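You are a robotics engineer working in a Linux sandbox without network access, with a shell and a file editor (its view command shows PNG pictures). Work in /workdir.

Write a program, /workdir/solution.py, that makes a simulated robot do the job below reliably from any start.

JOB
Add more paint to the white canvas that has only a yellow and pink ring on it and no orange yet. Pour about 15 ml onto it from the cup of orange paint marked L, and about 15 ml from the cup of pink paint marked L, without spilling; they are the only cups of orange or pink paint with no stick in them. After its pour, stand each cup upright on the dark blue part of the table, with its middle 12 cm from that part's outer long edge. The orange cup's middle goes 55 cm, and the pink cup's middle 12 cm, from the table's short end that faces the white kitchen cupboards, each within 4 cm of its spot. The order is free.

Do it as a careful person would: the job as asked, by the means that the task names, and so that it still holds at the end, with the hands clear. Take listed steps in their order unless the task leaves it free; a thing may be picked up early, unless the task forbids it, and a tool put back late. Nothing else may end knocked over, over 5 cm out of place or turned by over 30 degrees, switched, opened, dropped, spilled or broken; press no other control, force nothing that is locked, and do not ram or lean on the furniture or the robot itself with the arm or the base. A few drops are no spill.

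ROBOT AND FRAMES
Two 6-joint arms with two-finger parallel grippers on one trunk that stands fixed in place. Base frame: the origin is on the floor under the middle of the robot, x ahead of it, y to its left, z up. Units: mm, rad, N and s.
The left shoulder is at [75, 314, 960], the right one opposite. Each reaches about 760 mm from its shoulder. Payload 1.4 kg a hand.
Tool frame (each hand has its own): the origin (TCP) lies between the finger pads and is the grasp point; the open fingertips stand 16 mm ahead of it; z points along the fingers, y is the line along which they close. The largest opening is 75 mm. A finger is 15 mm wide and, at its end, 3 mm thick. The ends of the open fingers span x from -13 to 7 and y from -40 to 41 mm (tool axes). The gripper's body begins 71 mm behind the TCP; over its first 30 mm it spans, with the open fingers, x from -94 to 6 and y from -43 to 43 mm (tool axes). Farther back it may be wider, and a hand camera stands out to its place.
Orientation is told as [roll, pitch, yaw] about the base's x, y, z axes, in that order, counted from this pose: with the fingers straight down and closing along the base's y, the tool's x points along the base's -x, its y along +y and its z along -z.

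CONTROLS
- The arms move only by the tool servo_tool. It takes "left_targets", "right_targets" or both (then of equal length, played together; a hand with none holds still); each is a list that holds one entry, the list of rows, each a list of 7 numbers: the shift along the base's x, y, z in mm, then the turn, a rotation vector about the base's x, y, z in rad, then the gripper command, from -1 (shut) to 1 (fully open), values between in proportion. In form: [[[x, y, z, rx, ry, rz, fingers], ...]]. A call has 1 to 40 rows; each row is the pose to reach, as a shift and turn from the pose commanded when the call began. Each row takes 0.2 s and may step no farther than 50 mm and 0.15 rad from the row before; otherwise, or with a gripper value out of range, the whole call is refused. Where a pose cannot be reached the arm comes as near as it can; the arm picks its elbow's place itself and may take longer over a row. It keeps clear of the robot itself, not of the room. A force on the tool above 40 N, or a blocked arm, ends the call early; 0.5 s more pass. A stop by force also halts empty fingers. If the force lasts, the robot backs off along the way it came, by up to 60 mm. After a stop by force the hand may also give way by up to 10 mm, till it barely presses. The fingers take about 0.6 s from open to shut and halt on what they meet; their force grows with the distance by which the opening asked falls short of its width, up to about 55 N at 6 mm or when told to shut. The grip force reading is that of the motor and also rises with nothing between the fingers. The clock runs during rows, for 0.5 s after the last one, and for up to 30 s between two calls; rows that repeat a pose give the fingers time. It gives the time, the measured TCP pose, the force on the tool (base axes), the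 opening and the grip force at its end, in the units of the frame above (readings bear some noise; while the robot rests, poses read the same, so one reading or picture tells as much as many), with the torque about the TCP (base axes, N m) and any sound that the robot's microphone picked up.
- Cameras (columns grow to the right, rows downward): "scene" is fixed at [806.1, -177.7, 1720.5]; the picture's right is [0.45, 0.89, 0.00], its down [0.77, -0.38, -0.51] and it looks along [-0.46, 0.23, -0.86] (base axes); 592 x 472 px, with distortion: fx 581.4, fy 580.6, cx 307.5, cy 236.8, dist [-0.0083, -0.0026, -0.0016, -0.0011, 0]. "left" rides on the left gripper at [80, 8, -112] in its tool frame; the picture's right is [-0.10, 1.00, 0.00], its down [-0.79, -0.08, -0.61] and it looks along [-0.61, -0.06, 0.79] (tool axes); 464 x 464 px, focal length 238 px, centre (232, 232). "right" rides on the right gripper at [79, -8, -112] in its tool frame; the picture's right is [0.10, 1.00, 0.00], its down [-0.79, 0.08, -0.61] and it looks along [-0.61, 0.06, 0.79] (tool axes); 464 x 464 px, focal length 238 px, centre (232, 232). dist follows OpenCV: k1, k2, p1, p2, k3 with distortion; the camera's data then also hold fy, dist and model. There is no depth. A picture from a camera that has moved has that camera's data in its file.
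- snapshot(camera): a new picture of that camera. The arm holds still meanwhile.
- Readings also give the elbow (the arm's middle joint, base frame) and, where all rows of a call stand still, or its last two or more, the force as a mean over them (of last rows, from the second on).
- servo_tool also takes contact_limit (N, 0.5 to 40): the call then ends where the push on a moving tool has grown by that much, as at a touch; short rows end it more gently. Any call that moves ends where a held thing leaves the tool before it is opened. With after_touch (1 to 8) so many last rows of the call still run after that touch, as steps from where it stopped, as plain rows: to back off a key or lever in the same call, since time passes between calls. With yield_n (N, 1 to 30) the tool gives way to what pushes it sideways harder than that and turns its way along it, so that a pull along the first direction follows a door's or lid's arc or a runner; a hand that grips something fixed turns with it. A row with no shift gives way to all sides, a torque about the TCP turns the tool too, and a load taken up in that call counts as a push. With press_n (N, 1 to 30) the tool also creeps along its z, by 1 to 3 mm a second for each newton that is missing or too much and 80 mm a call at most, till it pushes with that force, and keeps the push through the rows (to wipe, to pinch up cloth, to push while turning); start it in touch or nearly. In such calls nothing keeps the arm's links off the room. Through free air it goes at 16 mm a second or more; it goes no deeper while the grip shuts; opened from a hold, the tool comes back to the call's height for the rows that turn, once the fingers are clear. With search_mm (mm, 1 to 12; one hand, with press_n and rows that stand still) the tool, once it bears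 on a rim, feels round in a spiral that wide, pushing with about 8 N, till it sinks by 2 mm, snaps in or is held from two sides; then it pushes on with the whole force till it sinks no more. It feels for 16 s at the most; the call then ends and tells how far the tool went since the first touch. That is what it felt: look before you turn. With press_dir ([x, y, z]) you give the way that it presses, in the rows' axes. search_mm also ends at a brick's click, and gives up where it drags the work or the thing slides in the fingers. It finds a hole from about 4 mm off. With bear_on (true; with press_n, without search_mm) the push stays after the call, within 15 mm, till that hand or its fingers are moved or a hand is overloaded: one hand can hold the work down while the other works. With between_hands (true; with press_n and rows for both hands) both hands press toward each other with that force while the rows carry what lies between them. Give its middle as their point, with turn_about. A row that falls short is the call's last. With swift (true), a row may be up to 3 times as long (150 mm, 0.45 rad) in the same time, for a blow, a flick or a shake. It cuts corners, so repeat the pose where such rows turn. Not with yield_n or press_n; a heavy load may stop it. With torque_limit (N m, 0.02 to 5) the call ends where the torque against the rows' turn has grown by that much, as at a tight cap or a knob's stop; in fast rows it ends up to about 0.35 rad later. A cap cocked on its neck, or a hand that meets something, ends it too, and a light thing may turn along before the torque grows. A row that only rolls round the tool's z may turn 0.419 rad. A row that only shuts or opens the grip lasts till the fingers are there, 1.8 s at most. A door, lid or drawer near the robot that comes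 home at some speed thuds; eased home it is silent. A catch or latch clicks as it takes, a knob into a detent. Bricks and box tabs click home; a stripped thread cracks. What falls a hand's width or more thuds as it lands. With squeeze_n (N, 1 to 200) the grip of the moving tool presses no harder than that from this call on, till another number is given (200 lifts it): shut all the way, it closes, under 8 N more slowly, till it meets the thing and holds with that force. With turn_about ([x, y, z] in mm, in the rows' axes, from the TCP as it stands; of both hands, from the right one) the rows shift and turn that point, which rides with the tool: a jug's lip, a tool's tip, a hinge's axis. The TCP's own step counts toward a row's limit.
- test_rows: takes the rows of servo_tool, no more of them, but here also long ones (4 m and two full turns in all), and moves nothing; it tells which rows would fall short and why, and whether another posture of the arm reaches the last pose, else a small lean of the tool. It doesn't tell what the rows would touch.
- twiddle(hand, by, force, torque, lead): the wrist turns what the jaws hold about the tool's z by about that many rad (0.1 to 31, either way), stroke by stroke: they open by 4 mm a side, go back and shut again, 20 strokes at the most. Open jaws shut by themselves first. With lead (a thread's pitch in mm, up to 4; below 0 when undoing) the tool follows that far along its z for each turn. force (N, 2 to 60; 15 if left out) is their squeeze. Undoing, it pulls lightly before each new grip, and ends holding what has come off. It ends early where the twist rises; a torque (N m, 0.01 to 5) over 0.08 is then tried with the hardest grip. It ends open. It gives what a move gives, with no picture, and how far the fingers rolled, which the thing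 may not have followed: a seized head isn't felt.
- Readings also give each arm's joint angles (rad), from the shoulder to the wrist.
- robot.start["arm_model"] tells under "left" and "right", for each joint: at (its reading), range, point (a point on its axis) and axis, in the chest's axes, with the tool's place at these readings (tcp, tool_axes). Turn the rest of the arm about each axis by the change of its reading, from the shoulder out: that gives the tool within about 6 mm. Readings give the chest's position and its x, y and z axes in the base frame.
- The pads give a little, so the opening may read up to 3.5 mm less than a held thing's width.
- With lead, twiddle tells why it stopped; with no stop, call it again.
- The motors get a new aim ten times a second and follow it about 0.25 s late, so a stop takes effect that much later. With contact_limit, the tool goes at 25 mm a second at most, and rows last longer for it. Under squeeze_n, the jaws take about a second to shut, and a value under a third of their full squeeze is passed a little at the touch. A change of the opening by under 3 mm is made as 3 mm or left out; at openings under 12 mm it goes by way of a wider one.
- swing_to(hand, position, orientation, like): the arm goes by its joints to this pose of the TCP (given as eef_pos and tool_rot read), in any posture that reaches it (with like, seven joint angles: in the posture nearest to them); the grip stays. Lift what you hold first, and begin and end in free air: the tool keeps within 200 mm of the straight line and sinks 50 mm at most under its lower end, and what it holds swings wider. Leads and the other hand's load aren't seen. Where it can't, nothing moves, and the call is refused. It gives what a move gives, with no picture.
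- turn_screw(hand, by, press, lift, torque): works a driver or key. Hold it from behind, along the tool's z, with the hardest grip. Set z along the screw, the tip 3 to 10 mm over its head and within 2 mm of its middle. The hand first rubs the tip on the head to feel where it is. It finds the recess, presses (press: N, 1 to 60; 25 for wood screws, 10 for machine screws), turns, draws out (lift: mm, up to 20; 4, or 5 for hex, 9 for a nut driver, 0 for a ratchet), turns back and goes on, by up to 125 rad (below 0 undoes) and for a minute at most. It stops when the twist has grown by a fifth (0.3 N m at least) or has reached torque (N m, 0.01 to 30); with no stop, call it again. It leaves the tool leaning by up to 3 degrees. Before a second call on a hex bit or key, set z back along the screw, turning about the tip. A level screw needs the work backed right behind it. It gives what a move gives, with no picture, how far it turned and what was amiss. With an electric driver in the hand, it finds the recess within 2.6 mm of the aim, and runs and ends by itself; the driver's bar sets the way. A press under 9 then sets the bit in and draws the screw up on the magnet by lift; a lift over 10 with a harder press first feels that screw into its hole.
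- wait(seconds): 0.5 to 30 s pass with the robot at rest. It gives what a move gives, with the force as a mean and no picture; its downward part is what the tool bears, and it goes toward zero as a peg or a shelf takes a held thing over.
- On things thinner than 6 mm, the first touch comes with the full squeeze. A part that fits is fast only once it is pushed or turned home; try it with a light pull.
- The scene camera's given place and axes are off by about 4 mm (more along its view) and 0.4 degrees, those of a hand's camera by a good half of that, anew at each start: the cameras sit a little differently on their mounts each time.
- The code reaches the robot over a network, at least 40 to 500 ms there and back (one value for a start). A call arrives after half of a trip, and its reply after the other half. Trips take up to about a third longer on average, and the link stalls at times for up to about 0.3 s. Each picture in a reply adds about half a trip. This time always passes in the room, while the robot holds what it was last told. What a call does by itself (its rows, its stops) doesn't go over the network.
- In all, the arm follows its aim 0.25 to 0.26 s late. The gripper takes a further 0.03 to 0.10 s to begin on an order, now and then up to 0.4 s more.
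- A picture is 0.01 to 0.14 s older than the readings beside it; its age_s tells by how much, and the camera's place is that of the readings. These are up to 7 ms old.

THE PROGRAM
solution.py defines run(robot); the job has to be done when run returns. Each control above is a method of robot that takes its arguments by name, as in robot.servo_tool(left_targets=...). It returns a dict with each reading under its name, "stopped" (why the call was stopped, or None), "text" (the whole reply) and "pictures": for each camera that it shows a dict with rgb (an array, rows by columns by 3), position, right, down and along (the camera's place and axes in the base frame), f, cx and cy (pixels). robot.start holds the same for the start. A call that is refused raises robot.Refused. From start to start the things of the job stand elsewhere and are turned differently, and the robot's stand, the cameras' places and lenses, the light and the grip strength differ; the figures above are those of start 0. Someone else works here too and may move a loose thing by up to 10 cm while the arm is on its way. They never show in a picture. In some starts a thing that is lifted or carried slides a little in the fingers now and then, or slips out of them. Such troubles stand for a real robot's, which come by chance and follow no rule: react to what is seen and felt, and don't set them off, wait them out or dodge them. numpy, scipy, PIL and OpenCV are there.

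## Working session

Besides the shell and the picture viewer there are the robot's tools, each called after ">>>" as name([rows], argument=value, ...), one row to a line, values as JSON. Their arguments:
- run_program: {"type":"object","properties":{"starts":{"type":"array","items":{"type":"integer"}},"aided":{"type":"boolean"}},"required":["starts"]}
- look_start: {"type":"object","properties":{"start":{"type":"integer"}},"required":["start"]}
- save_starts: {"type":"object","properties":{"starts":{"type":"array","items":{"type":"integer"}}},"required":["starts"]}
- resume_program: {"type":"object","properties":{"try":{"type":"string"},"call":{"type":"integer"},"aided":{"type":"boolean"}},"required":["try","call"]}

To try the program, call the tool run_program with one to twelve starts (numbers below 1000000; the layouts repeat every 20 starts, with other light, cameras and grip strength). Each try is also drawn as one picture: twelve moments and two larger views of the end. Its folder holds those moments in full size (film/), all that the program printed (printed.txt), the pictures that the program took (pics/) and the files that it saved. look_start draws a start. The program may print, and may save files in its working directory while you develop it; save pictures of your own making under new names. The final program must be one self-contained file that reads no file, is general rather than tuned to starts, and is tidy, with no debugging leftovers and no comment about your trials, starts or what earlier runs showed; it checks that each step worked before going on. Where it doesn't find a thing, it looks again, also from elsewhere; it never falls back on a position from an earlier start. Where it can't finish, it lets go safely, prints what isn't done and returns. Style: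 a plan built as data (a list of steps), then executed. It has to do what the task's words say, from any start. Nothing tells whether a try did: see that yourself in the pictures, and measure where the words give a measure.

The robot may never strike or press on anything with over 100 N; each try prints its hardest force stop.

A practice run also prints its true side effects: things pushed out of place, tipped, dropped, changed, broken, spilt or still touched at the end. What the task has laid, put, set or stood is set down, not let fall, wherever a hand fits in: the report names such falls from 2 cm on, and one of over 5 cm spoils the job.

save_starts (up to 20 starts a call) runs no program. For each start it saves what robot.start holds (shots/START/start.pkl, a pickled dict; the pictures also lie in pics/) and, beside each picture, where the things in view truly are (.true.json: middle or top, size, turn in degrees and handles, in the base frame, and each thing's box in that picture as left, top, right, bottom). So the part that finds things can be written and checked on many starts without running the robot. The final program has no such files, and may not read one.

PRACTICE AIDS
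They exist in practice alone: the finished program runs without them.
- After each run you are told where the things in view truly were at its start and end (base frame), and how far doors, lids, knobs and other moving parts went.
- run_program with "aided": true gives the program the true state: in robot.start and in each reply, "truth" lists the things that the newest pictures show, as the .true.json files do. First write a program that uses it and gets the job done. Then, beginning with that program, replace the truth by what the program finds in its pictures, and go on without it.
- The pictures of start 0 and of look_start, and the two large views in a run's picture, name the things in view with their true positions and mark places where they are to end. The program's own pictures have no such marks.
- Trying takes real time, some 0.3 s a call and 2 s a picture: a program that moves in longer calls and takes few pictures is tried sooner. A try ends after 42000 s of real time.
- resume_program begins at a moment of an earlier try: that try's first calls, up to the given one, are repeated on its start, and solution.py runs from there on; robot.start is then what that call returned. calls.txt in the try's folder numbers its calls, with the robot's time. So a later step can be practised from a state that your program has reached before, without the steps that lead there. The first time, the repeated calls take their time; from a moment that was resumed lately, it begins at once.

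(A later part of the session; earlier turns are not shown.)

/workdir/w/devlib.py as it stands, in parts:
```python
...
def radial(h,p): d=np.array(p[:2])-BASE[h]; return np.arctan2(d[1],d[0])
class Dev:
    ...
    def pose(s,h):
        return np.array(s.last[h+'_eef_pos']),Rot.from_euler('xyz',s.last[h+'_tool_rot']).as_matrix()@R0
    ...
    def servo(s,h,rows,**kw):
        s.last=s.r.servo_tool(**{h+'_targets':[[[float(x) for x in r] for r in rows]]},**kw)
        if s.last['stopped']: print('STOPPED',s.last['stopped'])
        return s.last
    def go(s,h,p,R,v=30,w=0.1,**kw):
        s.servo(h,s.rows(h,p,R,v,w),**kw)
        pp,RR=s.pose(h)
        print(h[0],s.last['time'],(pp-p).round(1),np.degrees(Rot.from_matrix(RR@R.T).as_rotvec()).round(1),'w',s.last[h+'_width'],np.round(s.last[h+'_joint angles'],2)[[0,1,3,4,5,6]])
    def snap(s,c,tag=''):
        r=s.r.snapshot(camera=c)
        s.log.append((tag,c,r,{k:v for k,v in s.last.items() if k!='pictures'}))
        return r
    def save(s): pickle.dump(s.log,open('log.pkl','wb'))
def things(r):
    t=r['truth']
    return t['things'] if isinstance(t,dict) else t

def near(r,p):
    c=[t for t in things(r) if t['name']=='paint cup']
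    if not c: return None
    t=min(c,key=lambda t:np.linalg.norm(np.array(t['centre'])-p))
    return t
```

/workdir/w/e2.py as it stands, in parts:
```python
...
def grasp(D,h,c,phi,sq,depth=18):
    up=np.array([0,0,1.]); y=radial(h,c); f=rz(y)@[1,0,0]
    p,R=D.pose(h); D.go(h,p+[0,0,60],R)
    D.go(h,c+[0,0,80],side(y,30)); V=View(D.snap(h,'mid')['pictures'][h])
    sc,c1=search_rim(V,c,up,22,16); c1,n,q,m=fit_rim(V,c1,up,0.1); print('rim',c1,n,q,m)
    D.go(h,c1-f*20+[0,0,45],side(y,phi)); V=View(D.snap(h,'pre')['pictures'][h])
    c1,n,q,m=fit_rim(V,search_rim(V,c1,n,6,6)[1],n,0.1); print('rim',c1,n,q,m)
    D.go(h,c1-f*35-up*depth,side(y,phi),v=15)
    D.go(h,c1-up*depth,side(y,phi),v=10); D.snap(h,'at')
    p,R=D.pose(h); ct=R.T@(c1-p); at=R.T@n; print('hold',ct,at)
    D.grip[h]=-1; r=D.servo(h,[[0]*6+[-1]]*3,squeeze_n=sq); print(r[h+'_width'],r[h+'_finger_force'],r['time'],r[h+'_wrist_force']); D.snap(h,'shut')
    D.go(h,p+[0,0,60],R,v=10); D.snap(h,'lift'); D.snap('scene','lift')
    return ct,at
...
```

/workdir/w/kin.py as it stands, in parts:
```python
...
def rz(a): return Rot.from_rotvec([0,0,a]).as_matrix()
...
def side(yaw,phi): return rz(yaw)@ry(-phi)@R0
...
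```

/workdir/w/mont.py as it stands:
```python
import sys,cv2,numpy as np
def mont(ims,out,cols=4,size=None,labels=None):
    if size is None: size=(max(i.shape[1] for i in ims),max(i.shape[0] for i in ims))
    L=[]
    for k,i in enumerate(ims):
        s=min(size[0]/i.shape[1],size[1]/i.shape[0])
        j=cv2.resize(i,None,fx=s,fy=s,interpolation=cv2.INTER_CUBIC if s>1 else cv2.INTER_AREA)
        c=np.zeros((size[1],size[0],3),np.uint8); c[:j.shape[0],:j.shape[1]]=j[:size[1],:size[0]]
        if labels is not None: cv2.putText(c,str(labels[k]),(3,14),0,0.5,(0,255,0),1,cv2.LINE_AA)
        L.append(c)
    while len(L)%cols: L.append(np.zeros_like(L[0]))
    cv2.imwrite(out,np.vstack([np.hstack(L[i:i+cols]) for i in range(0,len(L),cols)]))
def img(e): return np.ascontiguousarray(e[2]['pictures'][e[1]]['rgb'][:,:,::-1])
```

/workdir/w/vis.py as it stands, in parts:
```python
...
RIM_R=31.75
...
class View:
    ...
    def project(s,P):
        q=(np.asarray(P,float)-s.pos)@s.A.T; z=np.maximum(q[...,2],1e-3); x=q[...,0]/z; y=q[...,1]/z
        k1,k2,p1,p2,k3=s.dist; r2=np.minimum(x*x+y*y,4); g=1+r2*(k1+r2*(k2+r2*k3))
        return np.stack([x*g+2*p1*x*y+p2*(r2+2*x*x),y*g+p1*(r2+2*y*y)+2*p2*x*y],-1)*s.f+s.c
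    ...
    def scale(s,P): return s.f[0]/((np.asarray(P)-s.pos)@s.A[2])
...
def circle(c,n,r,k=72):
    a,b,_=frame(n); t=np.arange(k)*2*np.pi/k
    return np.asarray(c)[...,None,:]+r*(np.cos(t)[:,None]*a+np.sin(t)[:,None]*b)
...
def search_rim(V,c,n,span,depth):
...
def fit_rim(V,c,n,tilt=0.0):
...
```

```bash
cd /workdir/w; python3 -c "
from mont import *; from vis import *; import pickle
L=pickle.load(open('../runs/005_start0/log.pkl','rb'))
ims=[];lab=[]
for th in (64,68,72,76,80,84):
    e=[e for e in L if e[1]=='right' and e[0]==f'{th}+3'][0]; ims.append(img(e)[110:350,130:370]); lab.append(th)
for th in (64,68,72,76,80,84):
    e=[e for e in L if e[1]=='left' and e[0]==f'{th}+3'][0]; u,v=View(e[2]['pictures']['left']).project([445,75,840]).astype(int); ims.append(img(e)[v-45:v+45,u-45:u+45]); lab.append(th)
for th in (64,72,80,84,'up','up+10'):
    e=[e for e in L if e[1]=='scene' and e[0]==th][0]; u,v=View(e[2]['pictures']['scene']).project([445,75,840]).astype(int); ims.append(img(e)[v-70:v+70,u-70:u+70]); lab.append(th)
mont(ims,'a.png',6,(300,300),lab)
"
```

```text
(no output)
```

View /workdir/w/a.png

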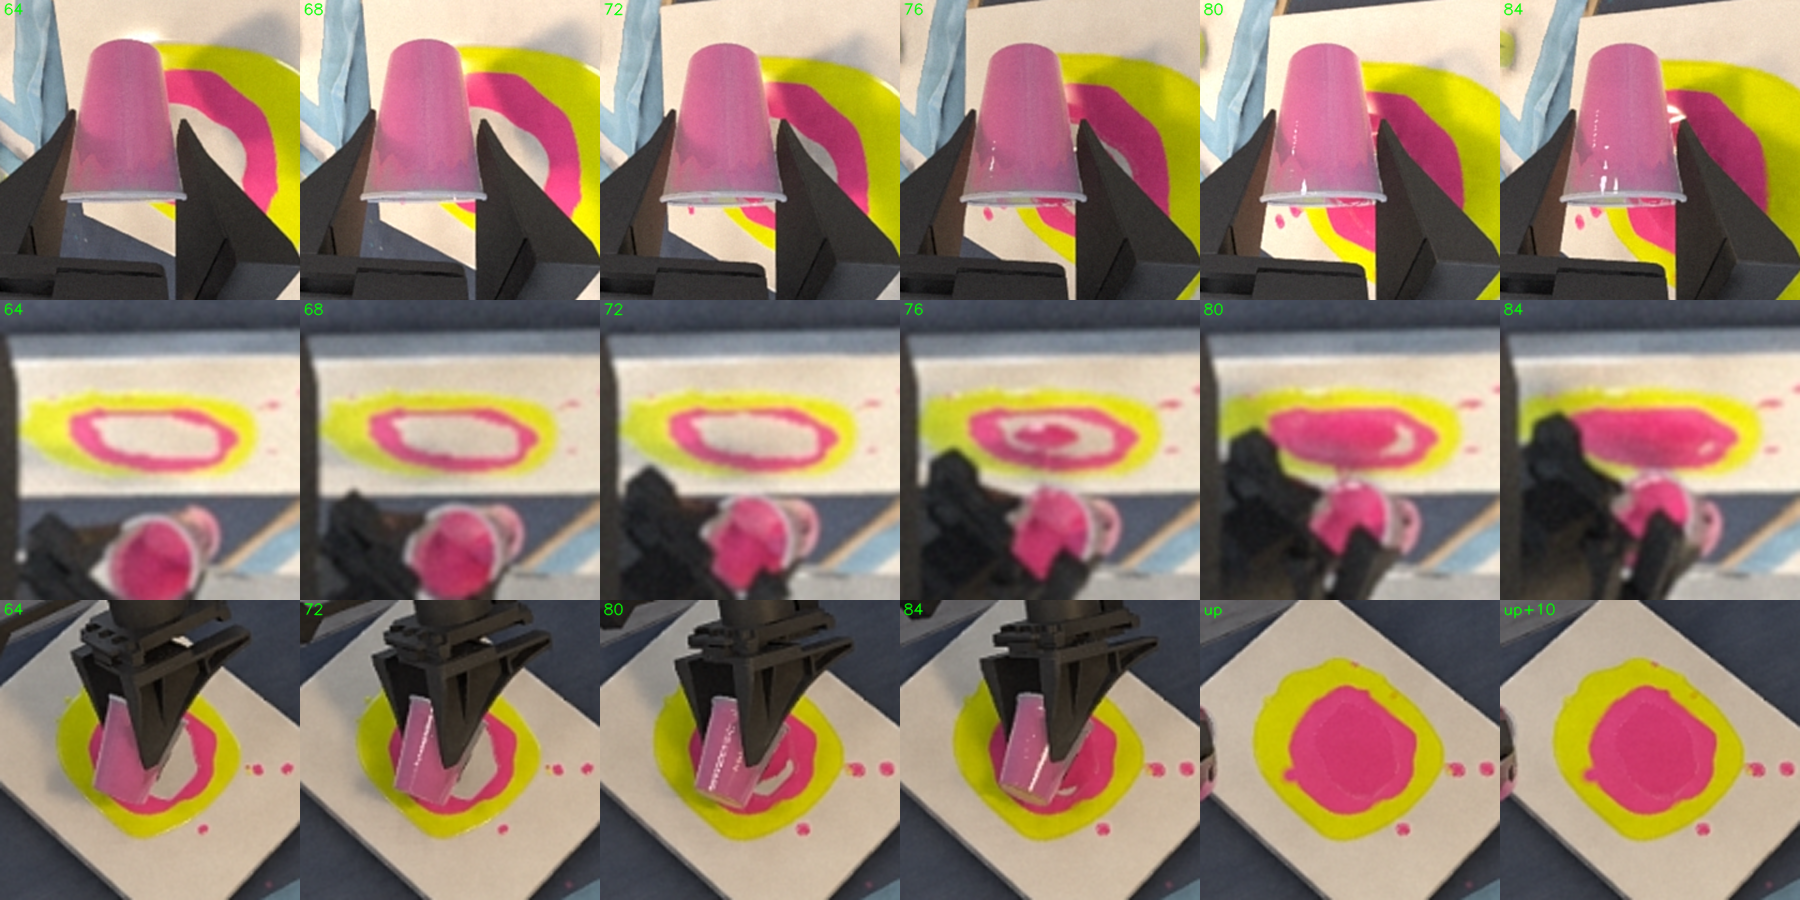

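```bash
cd /workdir/w; cat > t4.py <<'EOF'
from vis import *; from mont import *; import pickle
np.set_printoptions(precision=2,suppress=True,linewidth=160)
L=pickle.load(open('../runs/003_start0/log.pkl','rb'))+pickle.load(open('../runs/005_start0/log.pkl','rb'))[:2]
out=[]
for e in L:
    if e[1]=='scene' or e[0] not in('pre2','pre','mid'): continue
    V=View(e[2]['pictures'][e[1]]); c=np.array([498,-219,869.] if e[1]=='right' else [480,343,869.]); n=np.array([0,0,1.])
    sc,c1=search_rim(V,c,n,6,6); c2,n2,q,m=fit_rim(V,c1,n,0.1)
    print(e[0],e[1],c2,np.degrees(n2[:2]),q,m)
    K=5
    im=cv2.resize(img(e),None,fx=K,fy=K,interpolation=cv2.INTER_CUBIC)
    for dz,r,col in ((0,RIM_R,(0,255,0)),(69,22.5,(0,255,255)),(50,24.5,(255,255,0))):
        for p in (V.project(circle(c2-dz*n2,n2,r))+.5)*K-.5: cv2.circle(im,tuple(np.round(p).astype(int)),1,col,-1)
    u,v=(V.project(c2-[0,0,35])*K).astype(int); v=max(v,450)
    out.append(im[v-450:v+450,u-360:u+360])
mont([out[i] for i in (7,3,5)],'a.png',3,(600,750))
EOF
python3 t4.py
```

```text
mid right [ 497.37 -219.29  869.67] [0.77 1.46] 1.0 0.047892182594597106
pre right [ 498.37 -218.63  867.28] [0.11 1.36] 0.975 0.132202063438844
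pre2 right [ 498.68 -218.3   866.73] [0.4  1.24] 0.8333333333333334 0.24313084293788856
mid left [479.82 342.62 871.19] [-1.8   1.07] 1.0 0.04112124937907305
pre left [477.81 344.49 873.69] [-2.53 -0.47] 0.6916666666666667 0.31946860094843044
pre2 left [472.45 345.91 874.79] [-1.23 -0.77] 0.8166666666666667 0.21100602725184633
mid right [ 497.69 -219.    868.98] [0.64 1.49] 1.0 0.04194345495133141
pre right [ 498.05 -218.21  867.37] [0.45 1.24] 0.9416666666666667 0.11025251284055664
```

View /workdir/w/a.png

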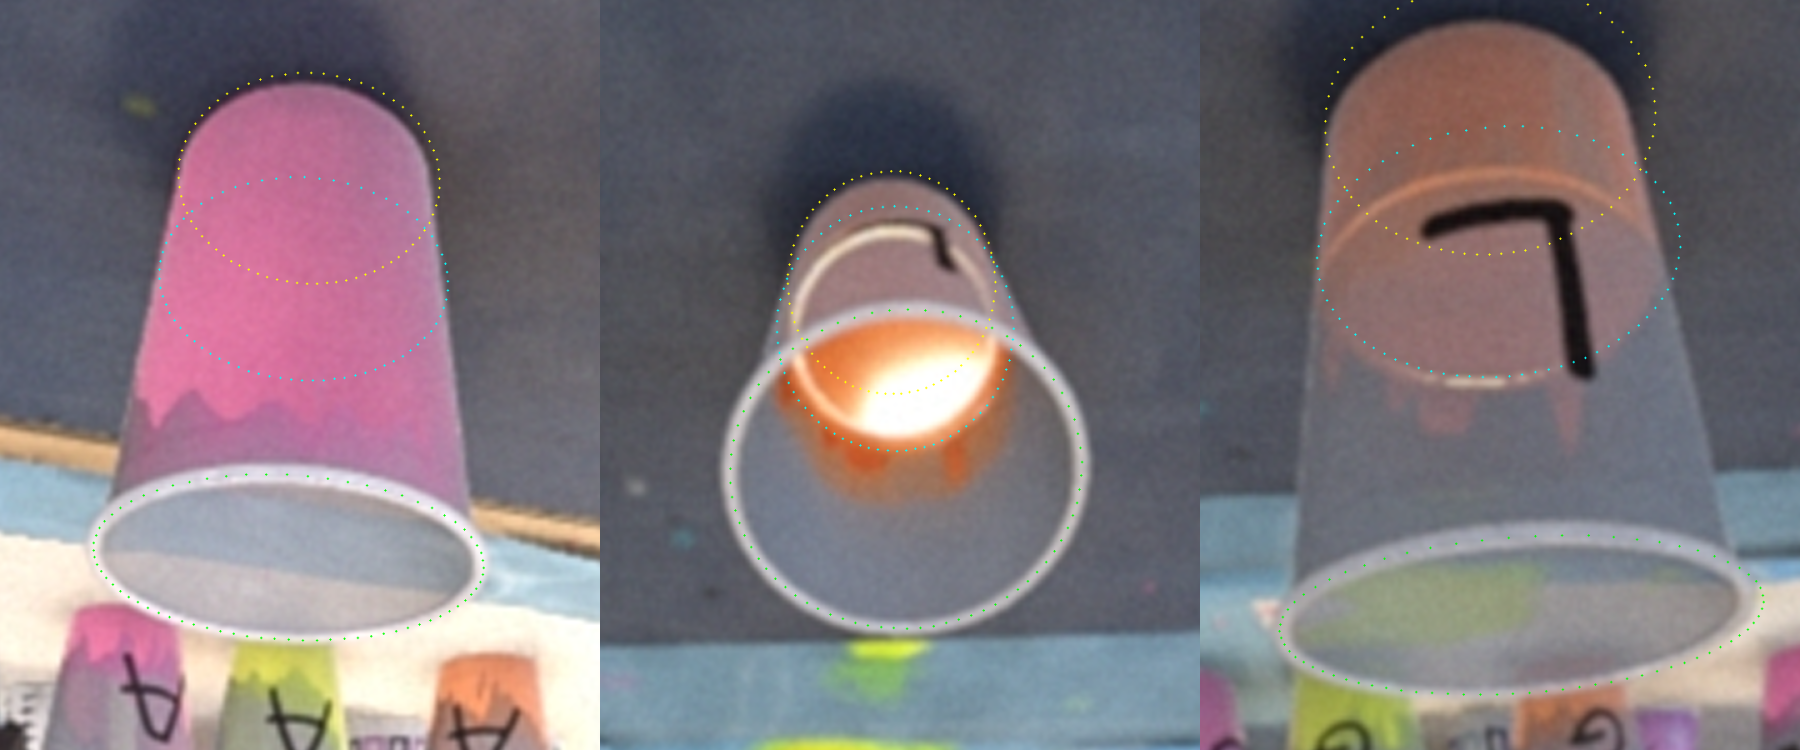

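```bash
cd /workdir/w; cat > t5.py <<'EOF'
from kin import *
def unit(v): return np.asarray(v,float)/np.linalg.norm(v)
def aik(p,R):
    W=p-166.3*R[:,2]-44*R[:,0]-np.array([60,-300,960.]); q1=np.arctan2(W[1],W[0]); Q=rz(-q1)@R; w=rz(-q1)@W
    z=Q[:,2]; s5=np.arcsin(z[1]); pit=np.arctan2(z[0],-z[2]); d=np.array([np.sin(pit),0,-np.cos(pit)])
    x0=np.array([-np.cos(pit),0,-np.sin(pit)]); roll=np.arctan2(np.cross(x0,Q[:,0])@z,x0@Q[:,0])
    j4=w-74*d-[20,0,0]; D=np.linalg.norm(j4); a,b=264,252.2
    if D>a+b-.1: return None
    el=np.arccos((a*a+b*b-D*D)/(2*a*b)); up=np.arctan2(j4[2],j4[0])+np.arccos((a*a+D*D-b*b)/(2*a*D)); fore=up-(np.pi-el)
    q3=1.628+(np.pi-el)-(np.radians(63.2)+np.radians(16.3)); q4=1.046+(fore+np.radians(16.3))-pit
    return np.array([q1,q3,q4,s5,roll]),min(q3-0.035-0.2,3.054-q3,1.536-abs(q4),1.536-abs(s5),2.06-abs(roll))
def pour_pose(hold,lip,beta,th):
    c,a,l=hold; th=np.radians(th)
    aw=np.array([np.sin(th)*np.cos(beta),np.sin(th)*np.sin(beta),np.cos(th)]); lw=np.array([np.cos(th)*np.cos(beta),np.cos(th)*np.sin(beta),-np.sin(th)])
    R=np.array([lw,np.cross(aw,lw),aw]).T@np.array([l,np.cross(a,l),a])
    return np.array(lip)+[0,0,max(0,70*np.cos(th)-9*np.sin(th))]-R@(c+31*l),R
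if __name__=='__main__':
  for phi in (35,45,55):
    for psi in (20,35,45,55):
        R=side(0,np.radians(phi)); a=R.T@[0,0,1]; l=R.T@(rz(-np.radians(psi))@[1,0,0]); hold=(22*a,a,l); row=[]
        for r in (280,340,400,460,520,580,620,660,700):
            best=(-9,0)
            for b in range(-130,-30,5):
                m=9
                for th in (0,30,60,75,95):
                    s=aik(*pour_pose(hold,[60+r,-300,854],np.radians(b),th)); m=min(m,s[1] if s else -9)
                best=max(best,(m,b))
            row.append(f'{best[0]:5.2f}@{best[1]:4d}')
        print(phi,psi,*row)
EOF
python3 t5.py
cat > t6.py <<'EOF'
from vis import *; from mont import *; import pickle
ims=[]
for s in range(20):
    d=pickle.load(open(f'../shots/{s}/start.pkl','rb')); V=View(d['pictures']['scene'])
    X,Y=np.meshgrid(np.arange(100,760,3.),np.arange(-500,560,3.),indexing='ij')
    uv=V.project(np.stack([X,Y,X*0+800],-1)).astype(np.float32)
    im=cv2.remap(V.rgb,uv[...,0],uv[...,1],cv2.INTER_LINEAR)
    ims.append((255*(im/255)**.7).astype(np.uint8)[:,:,::-1])
mont(ims,'a.png',5,None,list(range(20)))
EOF
python3 t6.py
```

```text
35 20  0.52@ -90  0.49@ -90  0.47@ -90  0.41@ -90  0.14@ -90 -9.00@   0 -9.00@   0 -9.00@   0 -9.00@   0
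35 35  0.44@ -85  0.45@-110  0.44@-105  0.42@-100  0.38@ -95 -9.00@   0 -9.00@   0 -9.00@   0 -9.00@   0
35 45  0.38@ -80  0.44@-110  0.43@-105  0.46@-105  0.43@-100 -9.00@   0 -9.00@   0 -9.00@   0 -9.00@   0
35 55  0.30@ -75  0.43@-110  0.43@-105  0.42@-105  0.43@-100  0.31@ -90 -9.00@   0 -9.00@   0 -9.00@   0
45 20  0.52@ -80  0.61@ -85  0.56@ -85  0.45@ -90  0.24@ -90 -9.00@   0 -9.00@   0 -9.00@   0 -9.00@   0
45 35  0.56@ -75  0.55@-100  0.58@-100  0.57@-100  0.55@ -95 -9.00@   0 -9.00@   0 -9.00@   0 -9.00@   0
45 45  0.48@ -70  0.51@-100  0.56@-100  0.55@-100  0.56@ -95  0.52@ -90 -9.00@   0 -9.00@   0 -9.00@   0
45 55  0.38@ -65  0.47@-100  0.54@-100  0.51@ -95  0.54@ -95  0.53@ -95  0.25@ -85 -9.00@   0 -9.00@   0
55 20  0.58@ -75  0.58@ -80  0.60@ -80  0.59@ -85  0.41@ -85 -9.00@   0 -9.00@   0 -9.00@   0 -9.00@   0
55 35  0.58@ -80  0.63@ -80  0.66@ -85  0.67@ -85  0.68@ -85  0.57@ -90 -9.00@   0 -9.00@   0 -9.00@   0
55 45  0.48@ -85  0.60@ -90  0.66@ -95  0.66@ -90  0.68@ -90  0.65@ -85  0.41@ -90 -9.00@   0 -9.00@   0
55 55  0.38@ -85  0.51@ -90  0.61@ -95  0.63@ -90  0.62@ -90  0.61@ -85  0.63@ -85 -9.00@   0 -9.00@   0
```

View /workdir/w/a.png

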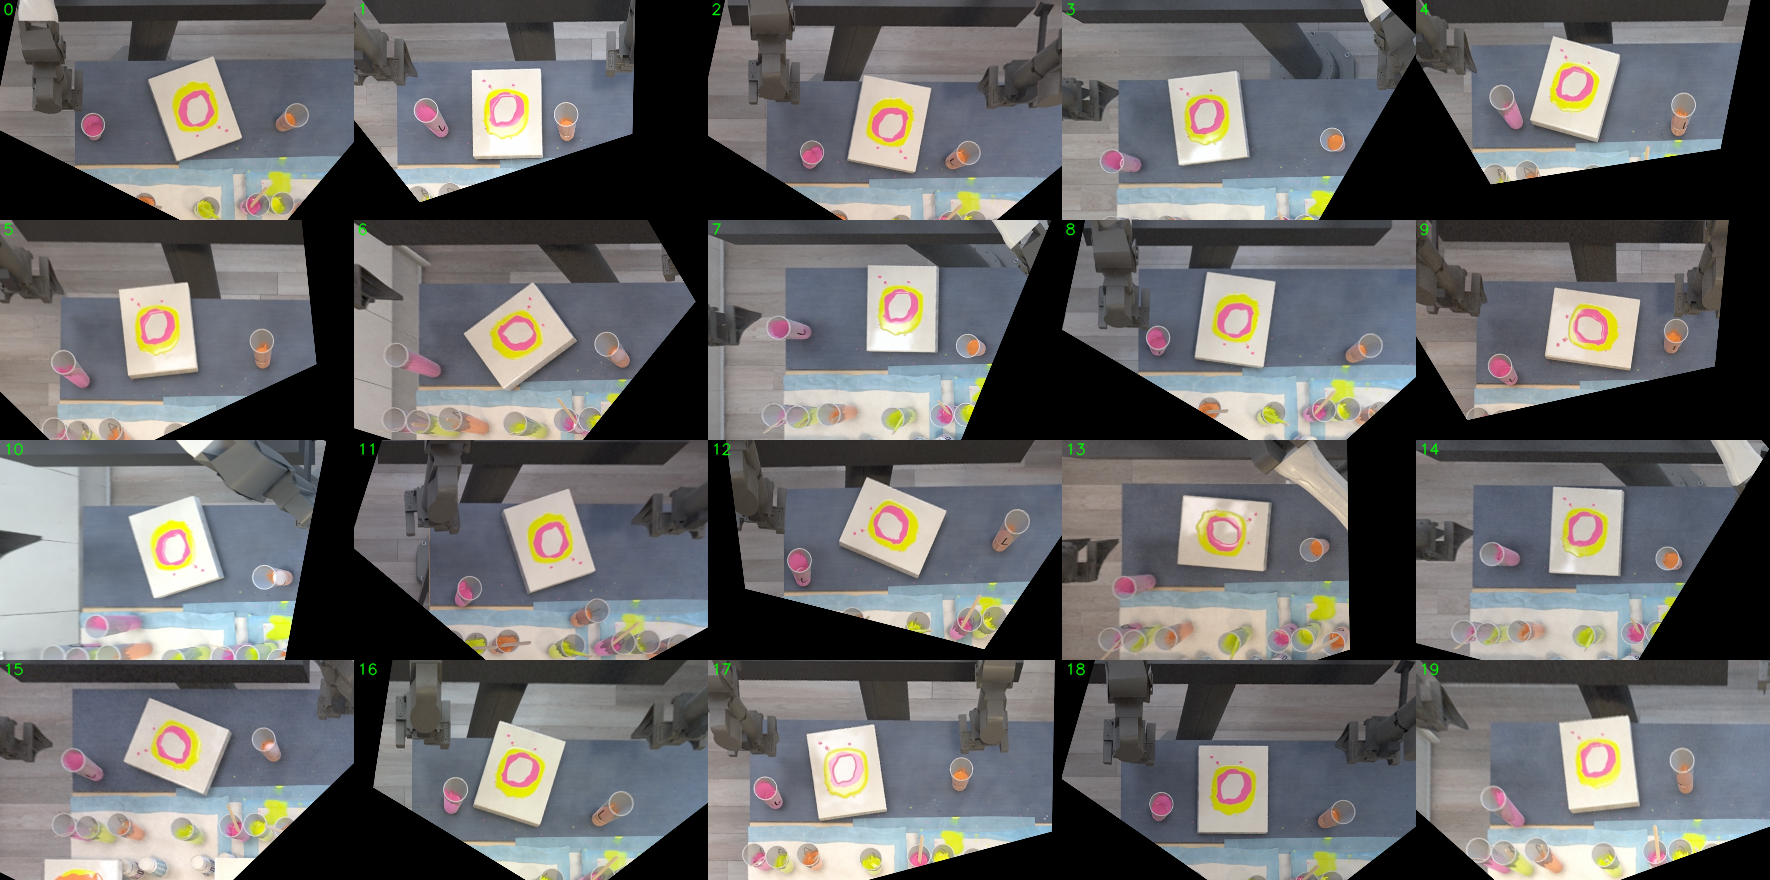

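```bash
cd /workdir; python3 - <<'EOF'
s=open('w/e2.py').read()
s=s[:s.index('def run')]
s=s.replace("D.go(h,c+[0,0,80],side(y,30))","levels(D,h,c,'before'); D.go(h,c+[0,0,80],side(y,30))")
s+='''
CAM={'left':np.array([80,8,-112.]),'right':np.array([79,-8,-112.])}
def camat(D,h,pos,yaw,phi):
    R=side(yaw,phi); D.go(h,np.array(pos)-R@CAM[h],R)
def levels(D,h,c,tag):
    y=radial(h,c); f=rz(y)@[1,0,0]
    camat(D,h,c-f*60+[0,0,150],y,8); D.snap(h,tag+'A')
    camat(D,h,c-f*110+[0,0,90],y,40); D.snap(h,tag+'B')
def run(robot):
    D=Dev(robot)
    T=things(robot.start)
    cups=[np.array(t['centre'])+[0,0,34] for t in T if t['name']=='paint cup'][:2]
    ct=[t for t in T if 'ring' in t['name']][0]; can=np.array(ct['centre']); can[2]=818; u=rz(np.radians(ct['yaw']+90))@[1,0,0]
    cups={'left':max(cups,key=lambda c:c[1]),'right':min(cups,key=lambda c:c[1])}
    home={h:D.pose(h) for h in cups}
    for h,o,sg,off,goal,ths in (('left','right',1,-25,[404,270,869],(64,68,72,76)),('right','left',-1,35,[404,-160,869],(72,76,80,84))):
        D.go(o,home[o][0]+[0,0,100],home[o][1]@np.eye(3))
        ct,at=grasp(D,h,cups[h],50,8,24)
        ft=unit(np.cross([0,1,0],at)); ft*=np.sign(ft[2]); lt=np.cross(at,ft)
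        psi=np.radians(45*sg); l=ft*np.cos(psi)+lt*np.sin(psi); pp=can+u*off
        beta=radial(h,pp)+np.radians(90*sg); lip=pp+[0,0,35]
        D.go(h,*pour_pose((ct,at,l),lip+[0,0,20],beta,0),v=20)
        for th in (25,50): D.go(h,*pour_pose((ct,at,l),lip,beta,th),v=10,w=0.05)
        az=-sg*np.radians(90); camat(D,o,pp+rz(az)@[290,0,160],az+np.pi-sg*0.3,40); D.snap(o,'ref'); D.snap(h,'ref')
        for th in ths:
            D.go(h,*pour_pose((ct,at,l),lip,beta,th),v=10,w=0.05); D.snap(o,f'{th}')
            for k in (1,2,4):
                r=robot.wait(seconds=k); D.last=r; r=D.snap(o,f'{th}+{k}')
            t=near(r,lip); print(th,t['centre'],t['tilt'])
        D.snap(h,'end')
        D.go(h,*pour_pose((ct,at,l),lip,beta,50),v=10,w=0.08); D.snap(o,'back')
        D.go(o,home[o][0]+[0,0,100],side(0,20))
        D.go(h,*pour_pose((ct,at,l),lip+[0,0,20],beta,0),v=10,w=0.08)
        goal=np.array(goal,float); y=radial(h,goal); R=side(y,50)
        D.go(h,goal+[0,0,50]-R@ct,R); D.snap('scene','puddle')
        D.go(h,goal+[0,0,18]-R@ct,R,v=10); t=near(D.snap(h,'hover'),goal); print(t)
        for k in range(8):
            r=D.servo(h,[[0,0,-3,0,0,0,-1]]*2); t=near(D.snap(h,f'down{k}'),goal); p,R1=D.pose(h)
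            print(k,(p+R1@ct).round(1),r[h+'_wrist_force'],r[h+'_width'],t['foot_top_z'],t['tilt'])
        D.grip[h]=1; D.servo(h,[[0]*6+[1]]*4); p,R=D.pose(h); f=rz(y)@[1,0,0]
        D.go(h,p-f*35,R,v=10); D.go(h,p-f*35+[0,0,80],R)
        levels(D,h,goal,'after')
        y=radial(h,can); camat(D,h,can-rz(y)@[90,0,-230],y,5); D.snap(h,'top')
        D.go(h,home[h][0]+[0,0,100],side(0,20))
    D.save()
'''
open('w/e3.py','w').write(s)
EOF
cat w/devlib.py w/vis.py w/e3.py > solution.py
```

```text
(no output)
```

>>> run_program(starts=[0], aided=true)

```text
start 0: the program ran to its end; ended at 224 s after 182 calls; force stops 0; side effects: none; picture: runs/006_start0/film.png
truly, at the start (base frame, mm): paint cup middle [477.0, 344.0, 835.0], turned -130.0 degrees; ring patterned canvas middle [435.0, 79.0, 809.0], turned -71.0 degrees; paint cup middle [500.0, -218.0, 835.0], turned 141.0 degrees; paint cup middle [722.0, -228.0, 837.0], turned -90.0 degrees; paint cup middle [728.0, -163.0, 837.0], turned -90.0 degrees; paint cup middle [720.0, -77.0, 837.0], turned -90.0 degrees; orange-tipped cup-a stirring stick middle [725.0, -61.0, 856.0], turned -108.0 degrees
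truly, at the end (base frame, mm): paint cup middle [410.0, 269.0, 835.0], turned -136.0 degrees; ring patterned canvas middle [435.0, 79.0, 809.0], turned -71.0 degrees; paint cup middle [410.0, -160.0, 835.0], turned 151.0 degrees; paint cup middle [722.0, -228.0, 837.0], turned -90.0 degrees; pink-tipped cup-a stirring stick middle [736.0, -225.0, 854.0], turned -168.0 degrees; paint cup middle [728.0, -163.0, 837.0], turned -90.0 degrees; yellow-tipped cup-a stirring stick middle [735.0, -148.0, 856.0], turned -114.0 degrees; paint cup middle [720.0, -77.0, 837.0], turned -90.0 degrees; orange-tipped cup-a stirring stick middle [725.0, -61.0, 856.0], turned -108.0 degrees
 [-20.803   0.681 -14.317] [-0.778  0.017 -0.628]
51.9 5.8 129.7 [-2.7, -0.8, 1.1]
r 131.7 [ -4.5   0.  -11.1] [-0.1  1.6  0. ] w 51.9 [ 0.18  0.21  2.17 -0.09  1.57 -0.  ]
r 136.1 [ 1.  -1.4 10.5] [ 0.  -0.8  0.4] w 51.9 [0.97 0.77 1.14 0.61 2.28 0.75]
r 138.7 [ 0.7  2.1 -2.5] [-0.8 -0.2 -0.1] w 51.9 [0.86 0.77 1.16 0.63 1.86 0.94]
r 141.2 [-1.  -1.6 -6.8] [-1.   0.4  0.1] w 51.9 [0.72 0.77 1.24 0.56 1.42 1.07]
l 145.0 [-2.4  2.  -0.7] [1.  0.5 0.6] w 75.0 [-0.05  0.52  1.36  1.06  0.92 -1.24]
r 147.6 [ 1.1  1.2 11.6] [ 0.6 -0.8 -0.5] w 51.9 [0.61 0.8  1.31 0.41 1.04 1.21]
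72 [438.0, 123.0, 894.0] 72
r 157.8 [ 1.1  0.8 -0.2] [ 0.2 -0.3 -0.2] w 51.9 [0.59 0.85 1.31 0.37 0.97 1.24]
76 [438.0, 121.0, 880.0] 76
r 168.0 [0.1 0.1 1. ] [-0.1  0.1 -0.3] w 51.9 [0.57 0.87 1.32 0.35 0.9  1.27]
80 [439.0, 120.0, 880.0] 80
r 178.3 [0.1 0.6 2.1] [ 0.  -0.1  0.1] w 51.9 [0.56 0.89 1.32 0.32 0.84 1.3 ]
84 [439.0, 118.0, 879.0] 84
r 189.9 [ -0.4  -1.4 -14.8] [ 0.1  1.6 -0.3] w 51.9 [0.71 0.78 1.26 0.52 1.4  1.08]
l 193.3 [ 3.3 -1.8  0.4] [ 0.1 -0.8 -0.6] w 75.0 [-0.88  0.22  1.54  1.15  1.29 -0.86]
r 196.5 [ 1.6  0.3 13.7] [ 0.5 -0.1  0.6] w 51.9 [0.96 0.78 1.11 0.64 2.26 0.76]
r 199.2 [-2.7  1.1 -7.9] [-1.1 -0.  -0.1] w 51.9 [ 0.4  -0.04  2.48 -0.16  1.6  -0.  ]
r 200.7 [0.7 0.7 7. ] [ 0.2 -0.7  0.2] w 51.9 [ 0.38  0.02  2.52 -0.29  1.57 -0.  ]
{'name': 'paint cup', 'centre': [406.0, -158.0, 862.0], 'size': [62.0, 61.0, 70.0], 'yaw': 152.0, 'tilt': 1, 'foot_top_z': [826.0, 898.0]}
0 [ 405.2 -159.3  891.1] [0.1, 0.5, 1.9] 51.7 [827.0, 900.0] 3
1 [ 405.1 -159.4  888.3] [0.6, 0.6, 2.1] 51.7 [824.0, 897.0] 3
2 [ 405.3 -160.   885.4] [-0.2, 1.3, 1.4] 51.7 [821.0, 895.0] 3
3 [ 405.6 -159.8  882.3] [-1.0, 0.4, 2.6] 51.7 [818.0, 891.0] 3
4 [ 406.3 -159.9  879.1] [-0.7, 0.9, 2.0] 51.7 [815.0, 888.0] 3
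5 [ 405.8 -159.9  874.9] [-0.3, -0.1, 2.4] 51.7 [811.0, 884.0] 3
6 [ 406.9 -159.6  872.8] [-0.6, 1.0, 1.9] 51.7 [808.0, 882.0] 3
7 [ 405.9 -159.8  869.9] [0.1, 1.2, 1.9] 51.7 [805.0, 879.0] 3
r 212.5 [-0.5  0.2 -3.9] [-0.1  0.6  0. ] w 74.8 [ 0.38  0.    2.7  -0.43  1.56 -0.01]
r 213.8 [-2.8 -0.1 -2.7] [ 0.1 -0.   0.2] w 74.8 [ 0.38 -0.28  2.52  0.01  1.56 -0.01]
r 216.2 [ 1.2 -2.4  5.7] [ 0.3 -0.7  0. ] w 74.8 [0.4  0.56 1.31 1.12 1.57 0.01]
r 218.2 [ 1.   1.7 -4.2] [-0.2  0.9 -0. ] w 74.8 [0.41 0.08 2.09 0.29 1.59 0.02]
r 220.3 [ -3.1 -53.2  -7.4] [ 3.5 -6.3 -5.3] w 74.8 [0.74 1.07 0.36 1.5  1.61 0.04]
r 223.6 [5.4 3.1 3.2] [ 0.1 -1.   0.2] w 74.8 [0.   0.09 1.7  0.98 1.57 0.  ]
```

```bash
cd /workdir/w; grep -E "^(hold|rim|[0-9])" ../runs/006_start0/printed.txt | head -16; python3 -c "
from mont import *; from vis import *; import pickle
L=pickle.load(open('../runs/006_start0/log.pkl','rb'))
ims=[];lab=[]
for o,ths,pp in (('right',(64,68,72,76),[411,71,818]),('left',(72,76,80,84),[468,90,818])):
  for th in ths:
    for k in ('','+1','+2','+4'):
      e=[e for e in L if e[1]==o and e[0]==f'{th}{k}'][0]; u,v=View(e[2]['pictures'][o]).project(pp).astype(int); ims.append(img(e)[v-40:v+50,u-60:u+60]); lab.append(e[0])
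mont(ims,'a.png',8,(224,168),lab)
S=[e for e in L if e[0] in('top','end')]+[e for e in L if e[0] in('ref',) ][::2]
mont([img(e) for e in S],'b.png',3,(464,464),[e[0] for e in S])
"
```

```text
rim [479.247 345.114 871.56 ] [-0.035  0.016  0.999] 0.8833333333333333 0.043933143893627326
rim [476.732 345.829 874.491] [-0.035 -0.007  0.999] 0.85 0.1685867100480333
hold [-22.383  -0.446 -15.306] [-0.744 -0.004 -0.668]
50.6 4.1 17.6 [-2.1, 1.1, 2.8]
64 [388.0, 33.0, 881.0] 62
68 [389.0, 33.0, 882.0] 66
72 [388.0, 34.0, 878.0] 70
76 [389.0, 34.0, 876.0] 74
0 [406.4 269.3 888.2] [0.3, -1.2, 2.1] 51.2 [811.0, 886.0] 3
1 [406.4 268.9 885.7] [0.0, -1.4, 4.4] 51.2 [808.0, 883.0] 3
2 [406.6 269.1 882.3] [-1.5, -0.1, 3.3] 51.2 [805.0, 880.0] 3
3 [405.8 269.5 878.6] [0.8, -1.4, 2.4] 51.2 [801.0, 876.0] 3
4 [406.2 269.3 876.5] [-0.3, -1.6, 2.5] 51.2 [799.0, 874.0] 3
5 [408.3 269.3 875.4] [0.0, -1.0, 2.7] 51.2 [799.0, 873.0] 2
6 [409.8 269.5 875. ] [0.1, -0.6, 3.2] 51.2 [800.0, 871.0] 1
7 [412.7 268.5 875. ] [-1.7, 0.7, 3.2] 51.2 [799.0, 872.0] 1
```

View /workdir/w/a.png

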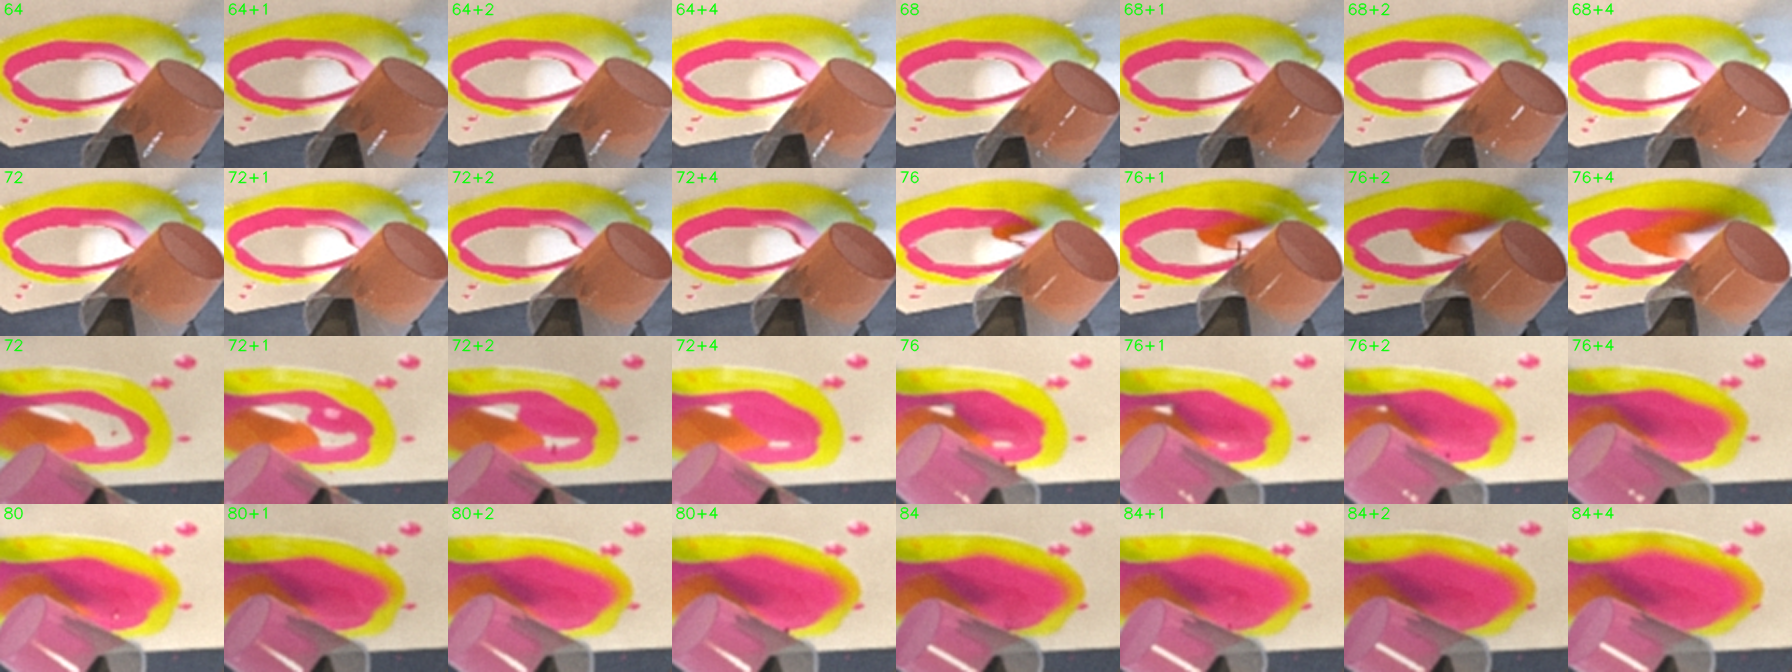

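View /workdir/w/b.png

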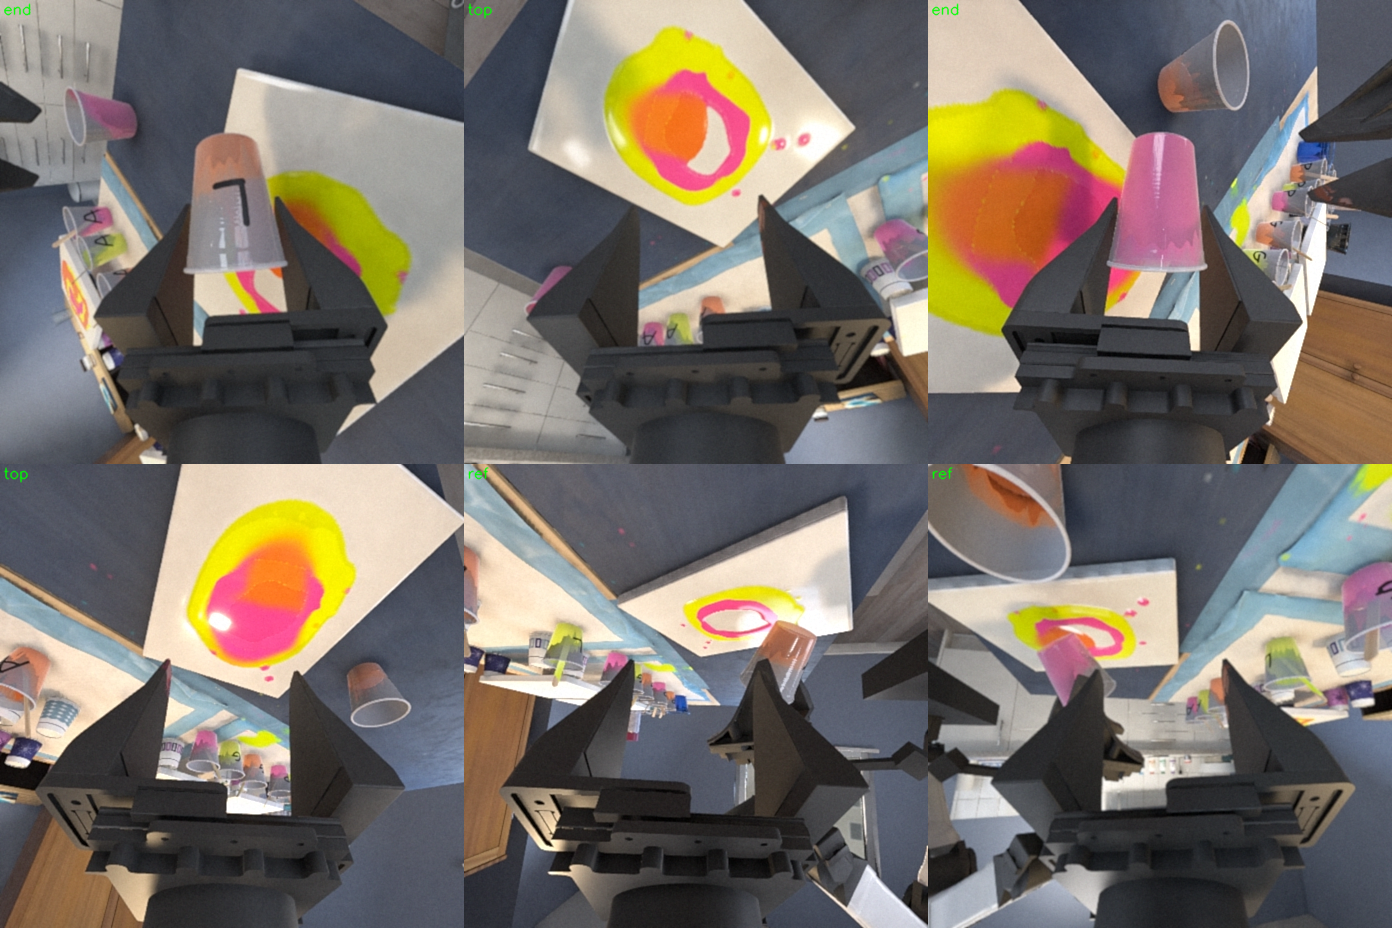

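```bash
cd /workdir/w; cat > t7.py <<'EOF'
from vis import *; from mont import *; import pickle
np.set_printoptions(precision=2,suppress=True,linewidth=160)
L=pickle.load(open('../runs/006_start0/log.pkl','rb'))
out=[];lab=[]
P={('left','before'):[477,344],('right','before'):[500,-218],('left','after'):[410,269],('right','after'):[410,-160]}
for e in L:
    if (e[1],e[0][:-1]) not in P: continue
    V=View(e[2]['pictures'][e[1]]); c=np.array(P[e[1],e[0][:-1]]+[869.]); n=np.array([0,0,1.])
    sc,c1=search_rim(V,c,n,12,12); c2,n2,q,m=fit_rim(V,c1,n,0.1)
    print(e[0],e[1],c2,np.degrees(n2[:2]),q,m)
    u,v=V.project(c2-[0,0,15]).astype(int); w=int(50*V.scale(c2)); v=max(v,w)
    out.append(img(e)[v-w:v+w,u-w:u+w]); lab.append(e[0])
for o,t,pp in(('left','80+1',[468,90,850]),('left','76',[468,90,850]),('right','76+1',[411,71,850]),('right','back',[411,71,850])):
    e=[e for e in L if e[1]==o and e[0]==t][0]; u,v=View(e[2]['pictures'][o]).project(pp).astype(int); out.append(img(e)[v-35:v+45,u-40:u+40]); lab.append(t)
mont(out,'a.png',4,(420,420),lab)
EOF
python3 t7.py
```

```text
beforeA left [478.74 344.5  868.67] [-1.71  1.55] 1.0 0.04289895857708191
beforeB left [478.23 345.45 872.19] [-2.    0.48] 0.9583333333333334 0.08400899080906502
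afterA left [410.17 266.91 868.02] [-1.27  2.01] 1.0 0.038065578387780866
afterB left [410.39 268.05 871.66] [-1.48  0.87] 1.0 0.06616156676274795
beforeA right [ 486.19 -222.95  874.56] [-22.89   8.59] 0.15833333333333333 0.90191924601479
beforeB right [ 498.53 -218.55  868.93] [0.55 1.58] 1.0 0.08115104366188533
afterA right [ 409.14 -162.5   872.15] [0.57 1.37] 1.0 0.044735278441502865
afterB right [ 409.32 -162.28  868.91] [0.27 1.65] 1.0 0.05766304069992691
```

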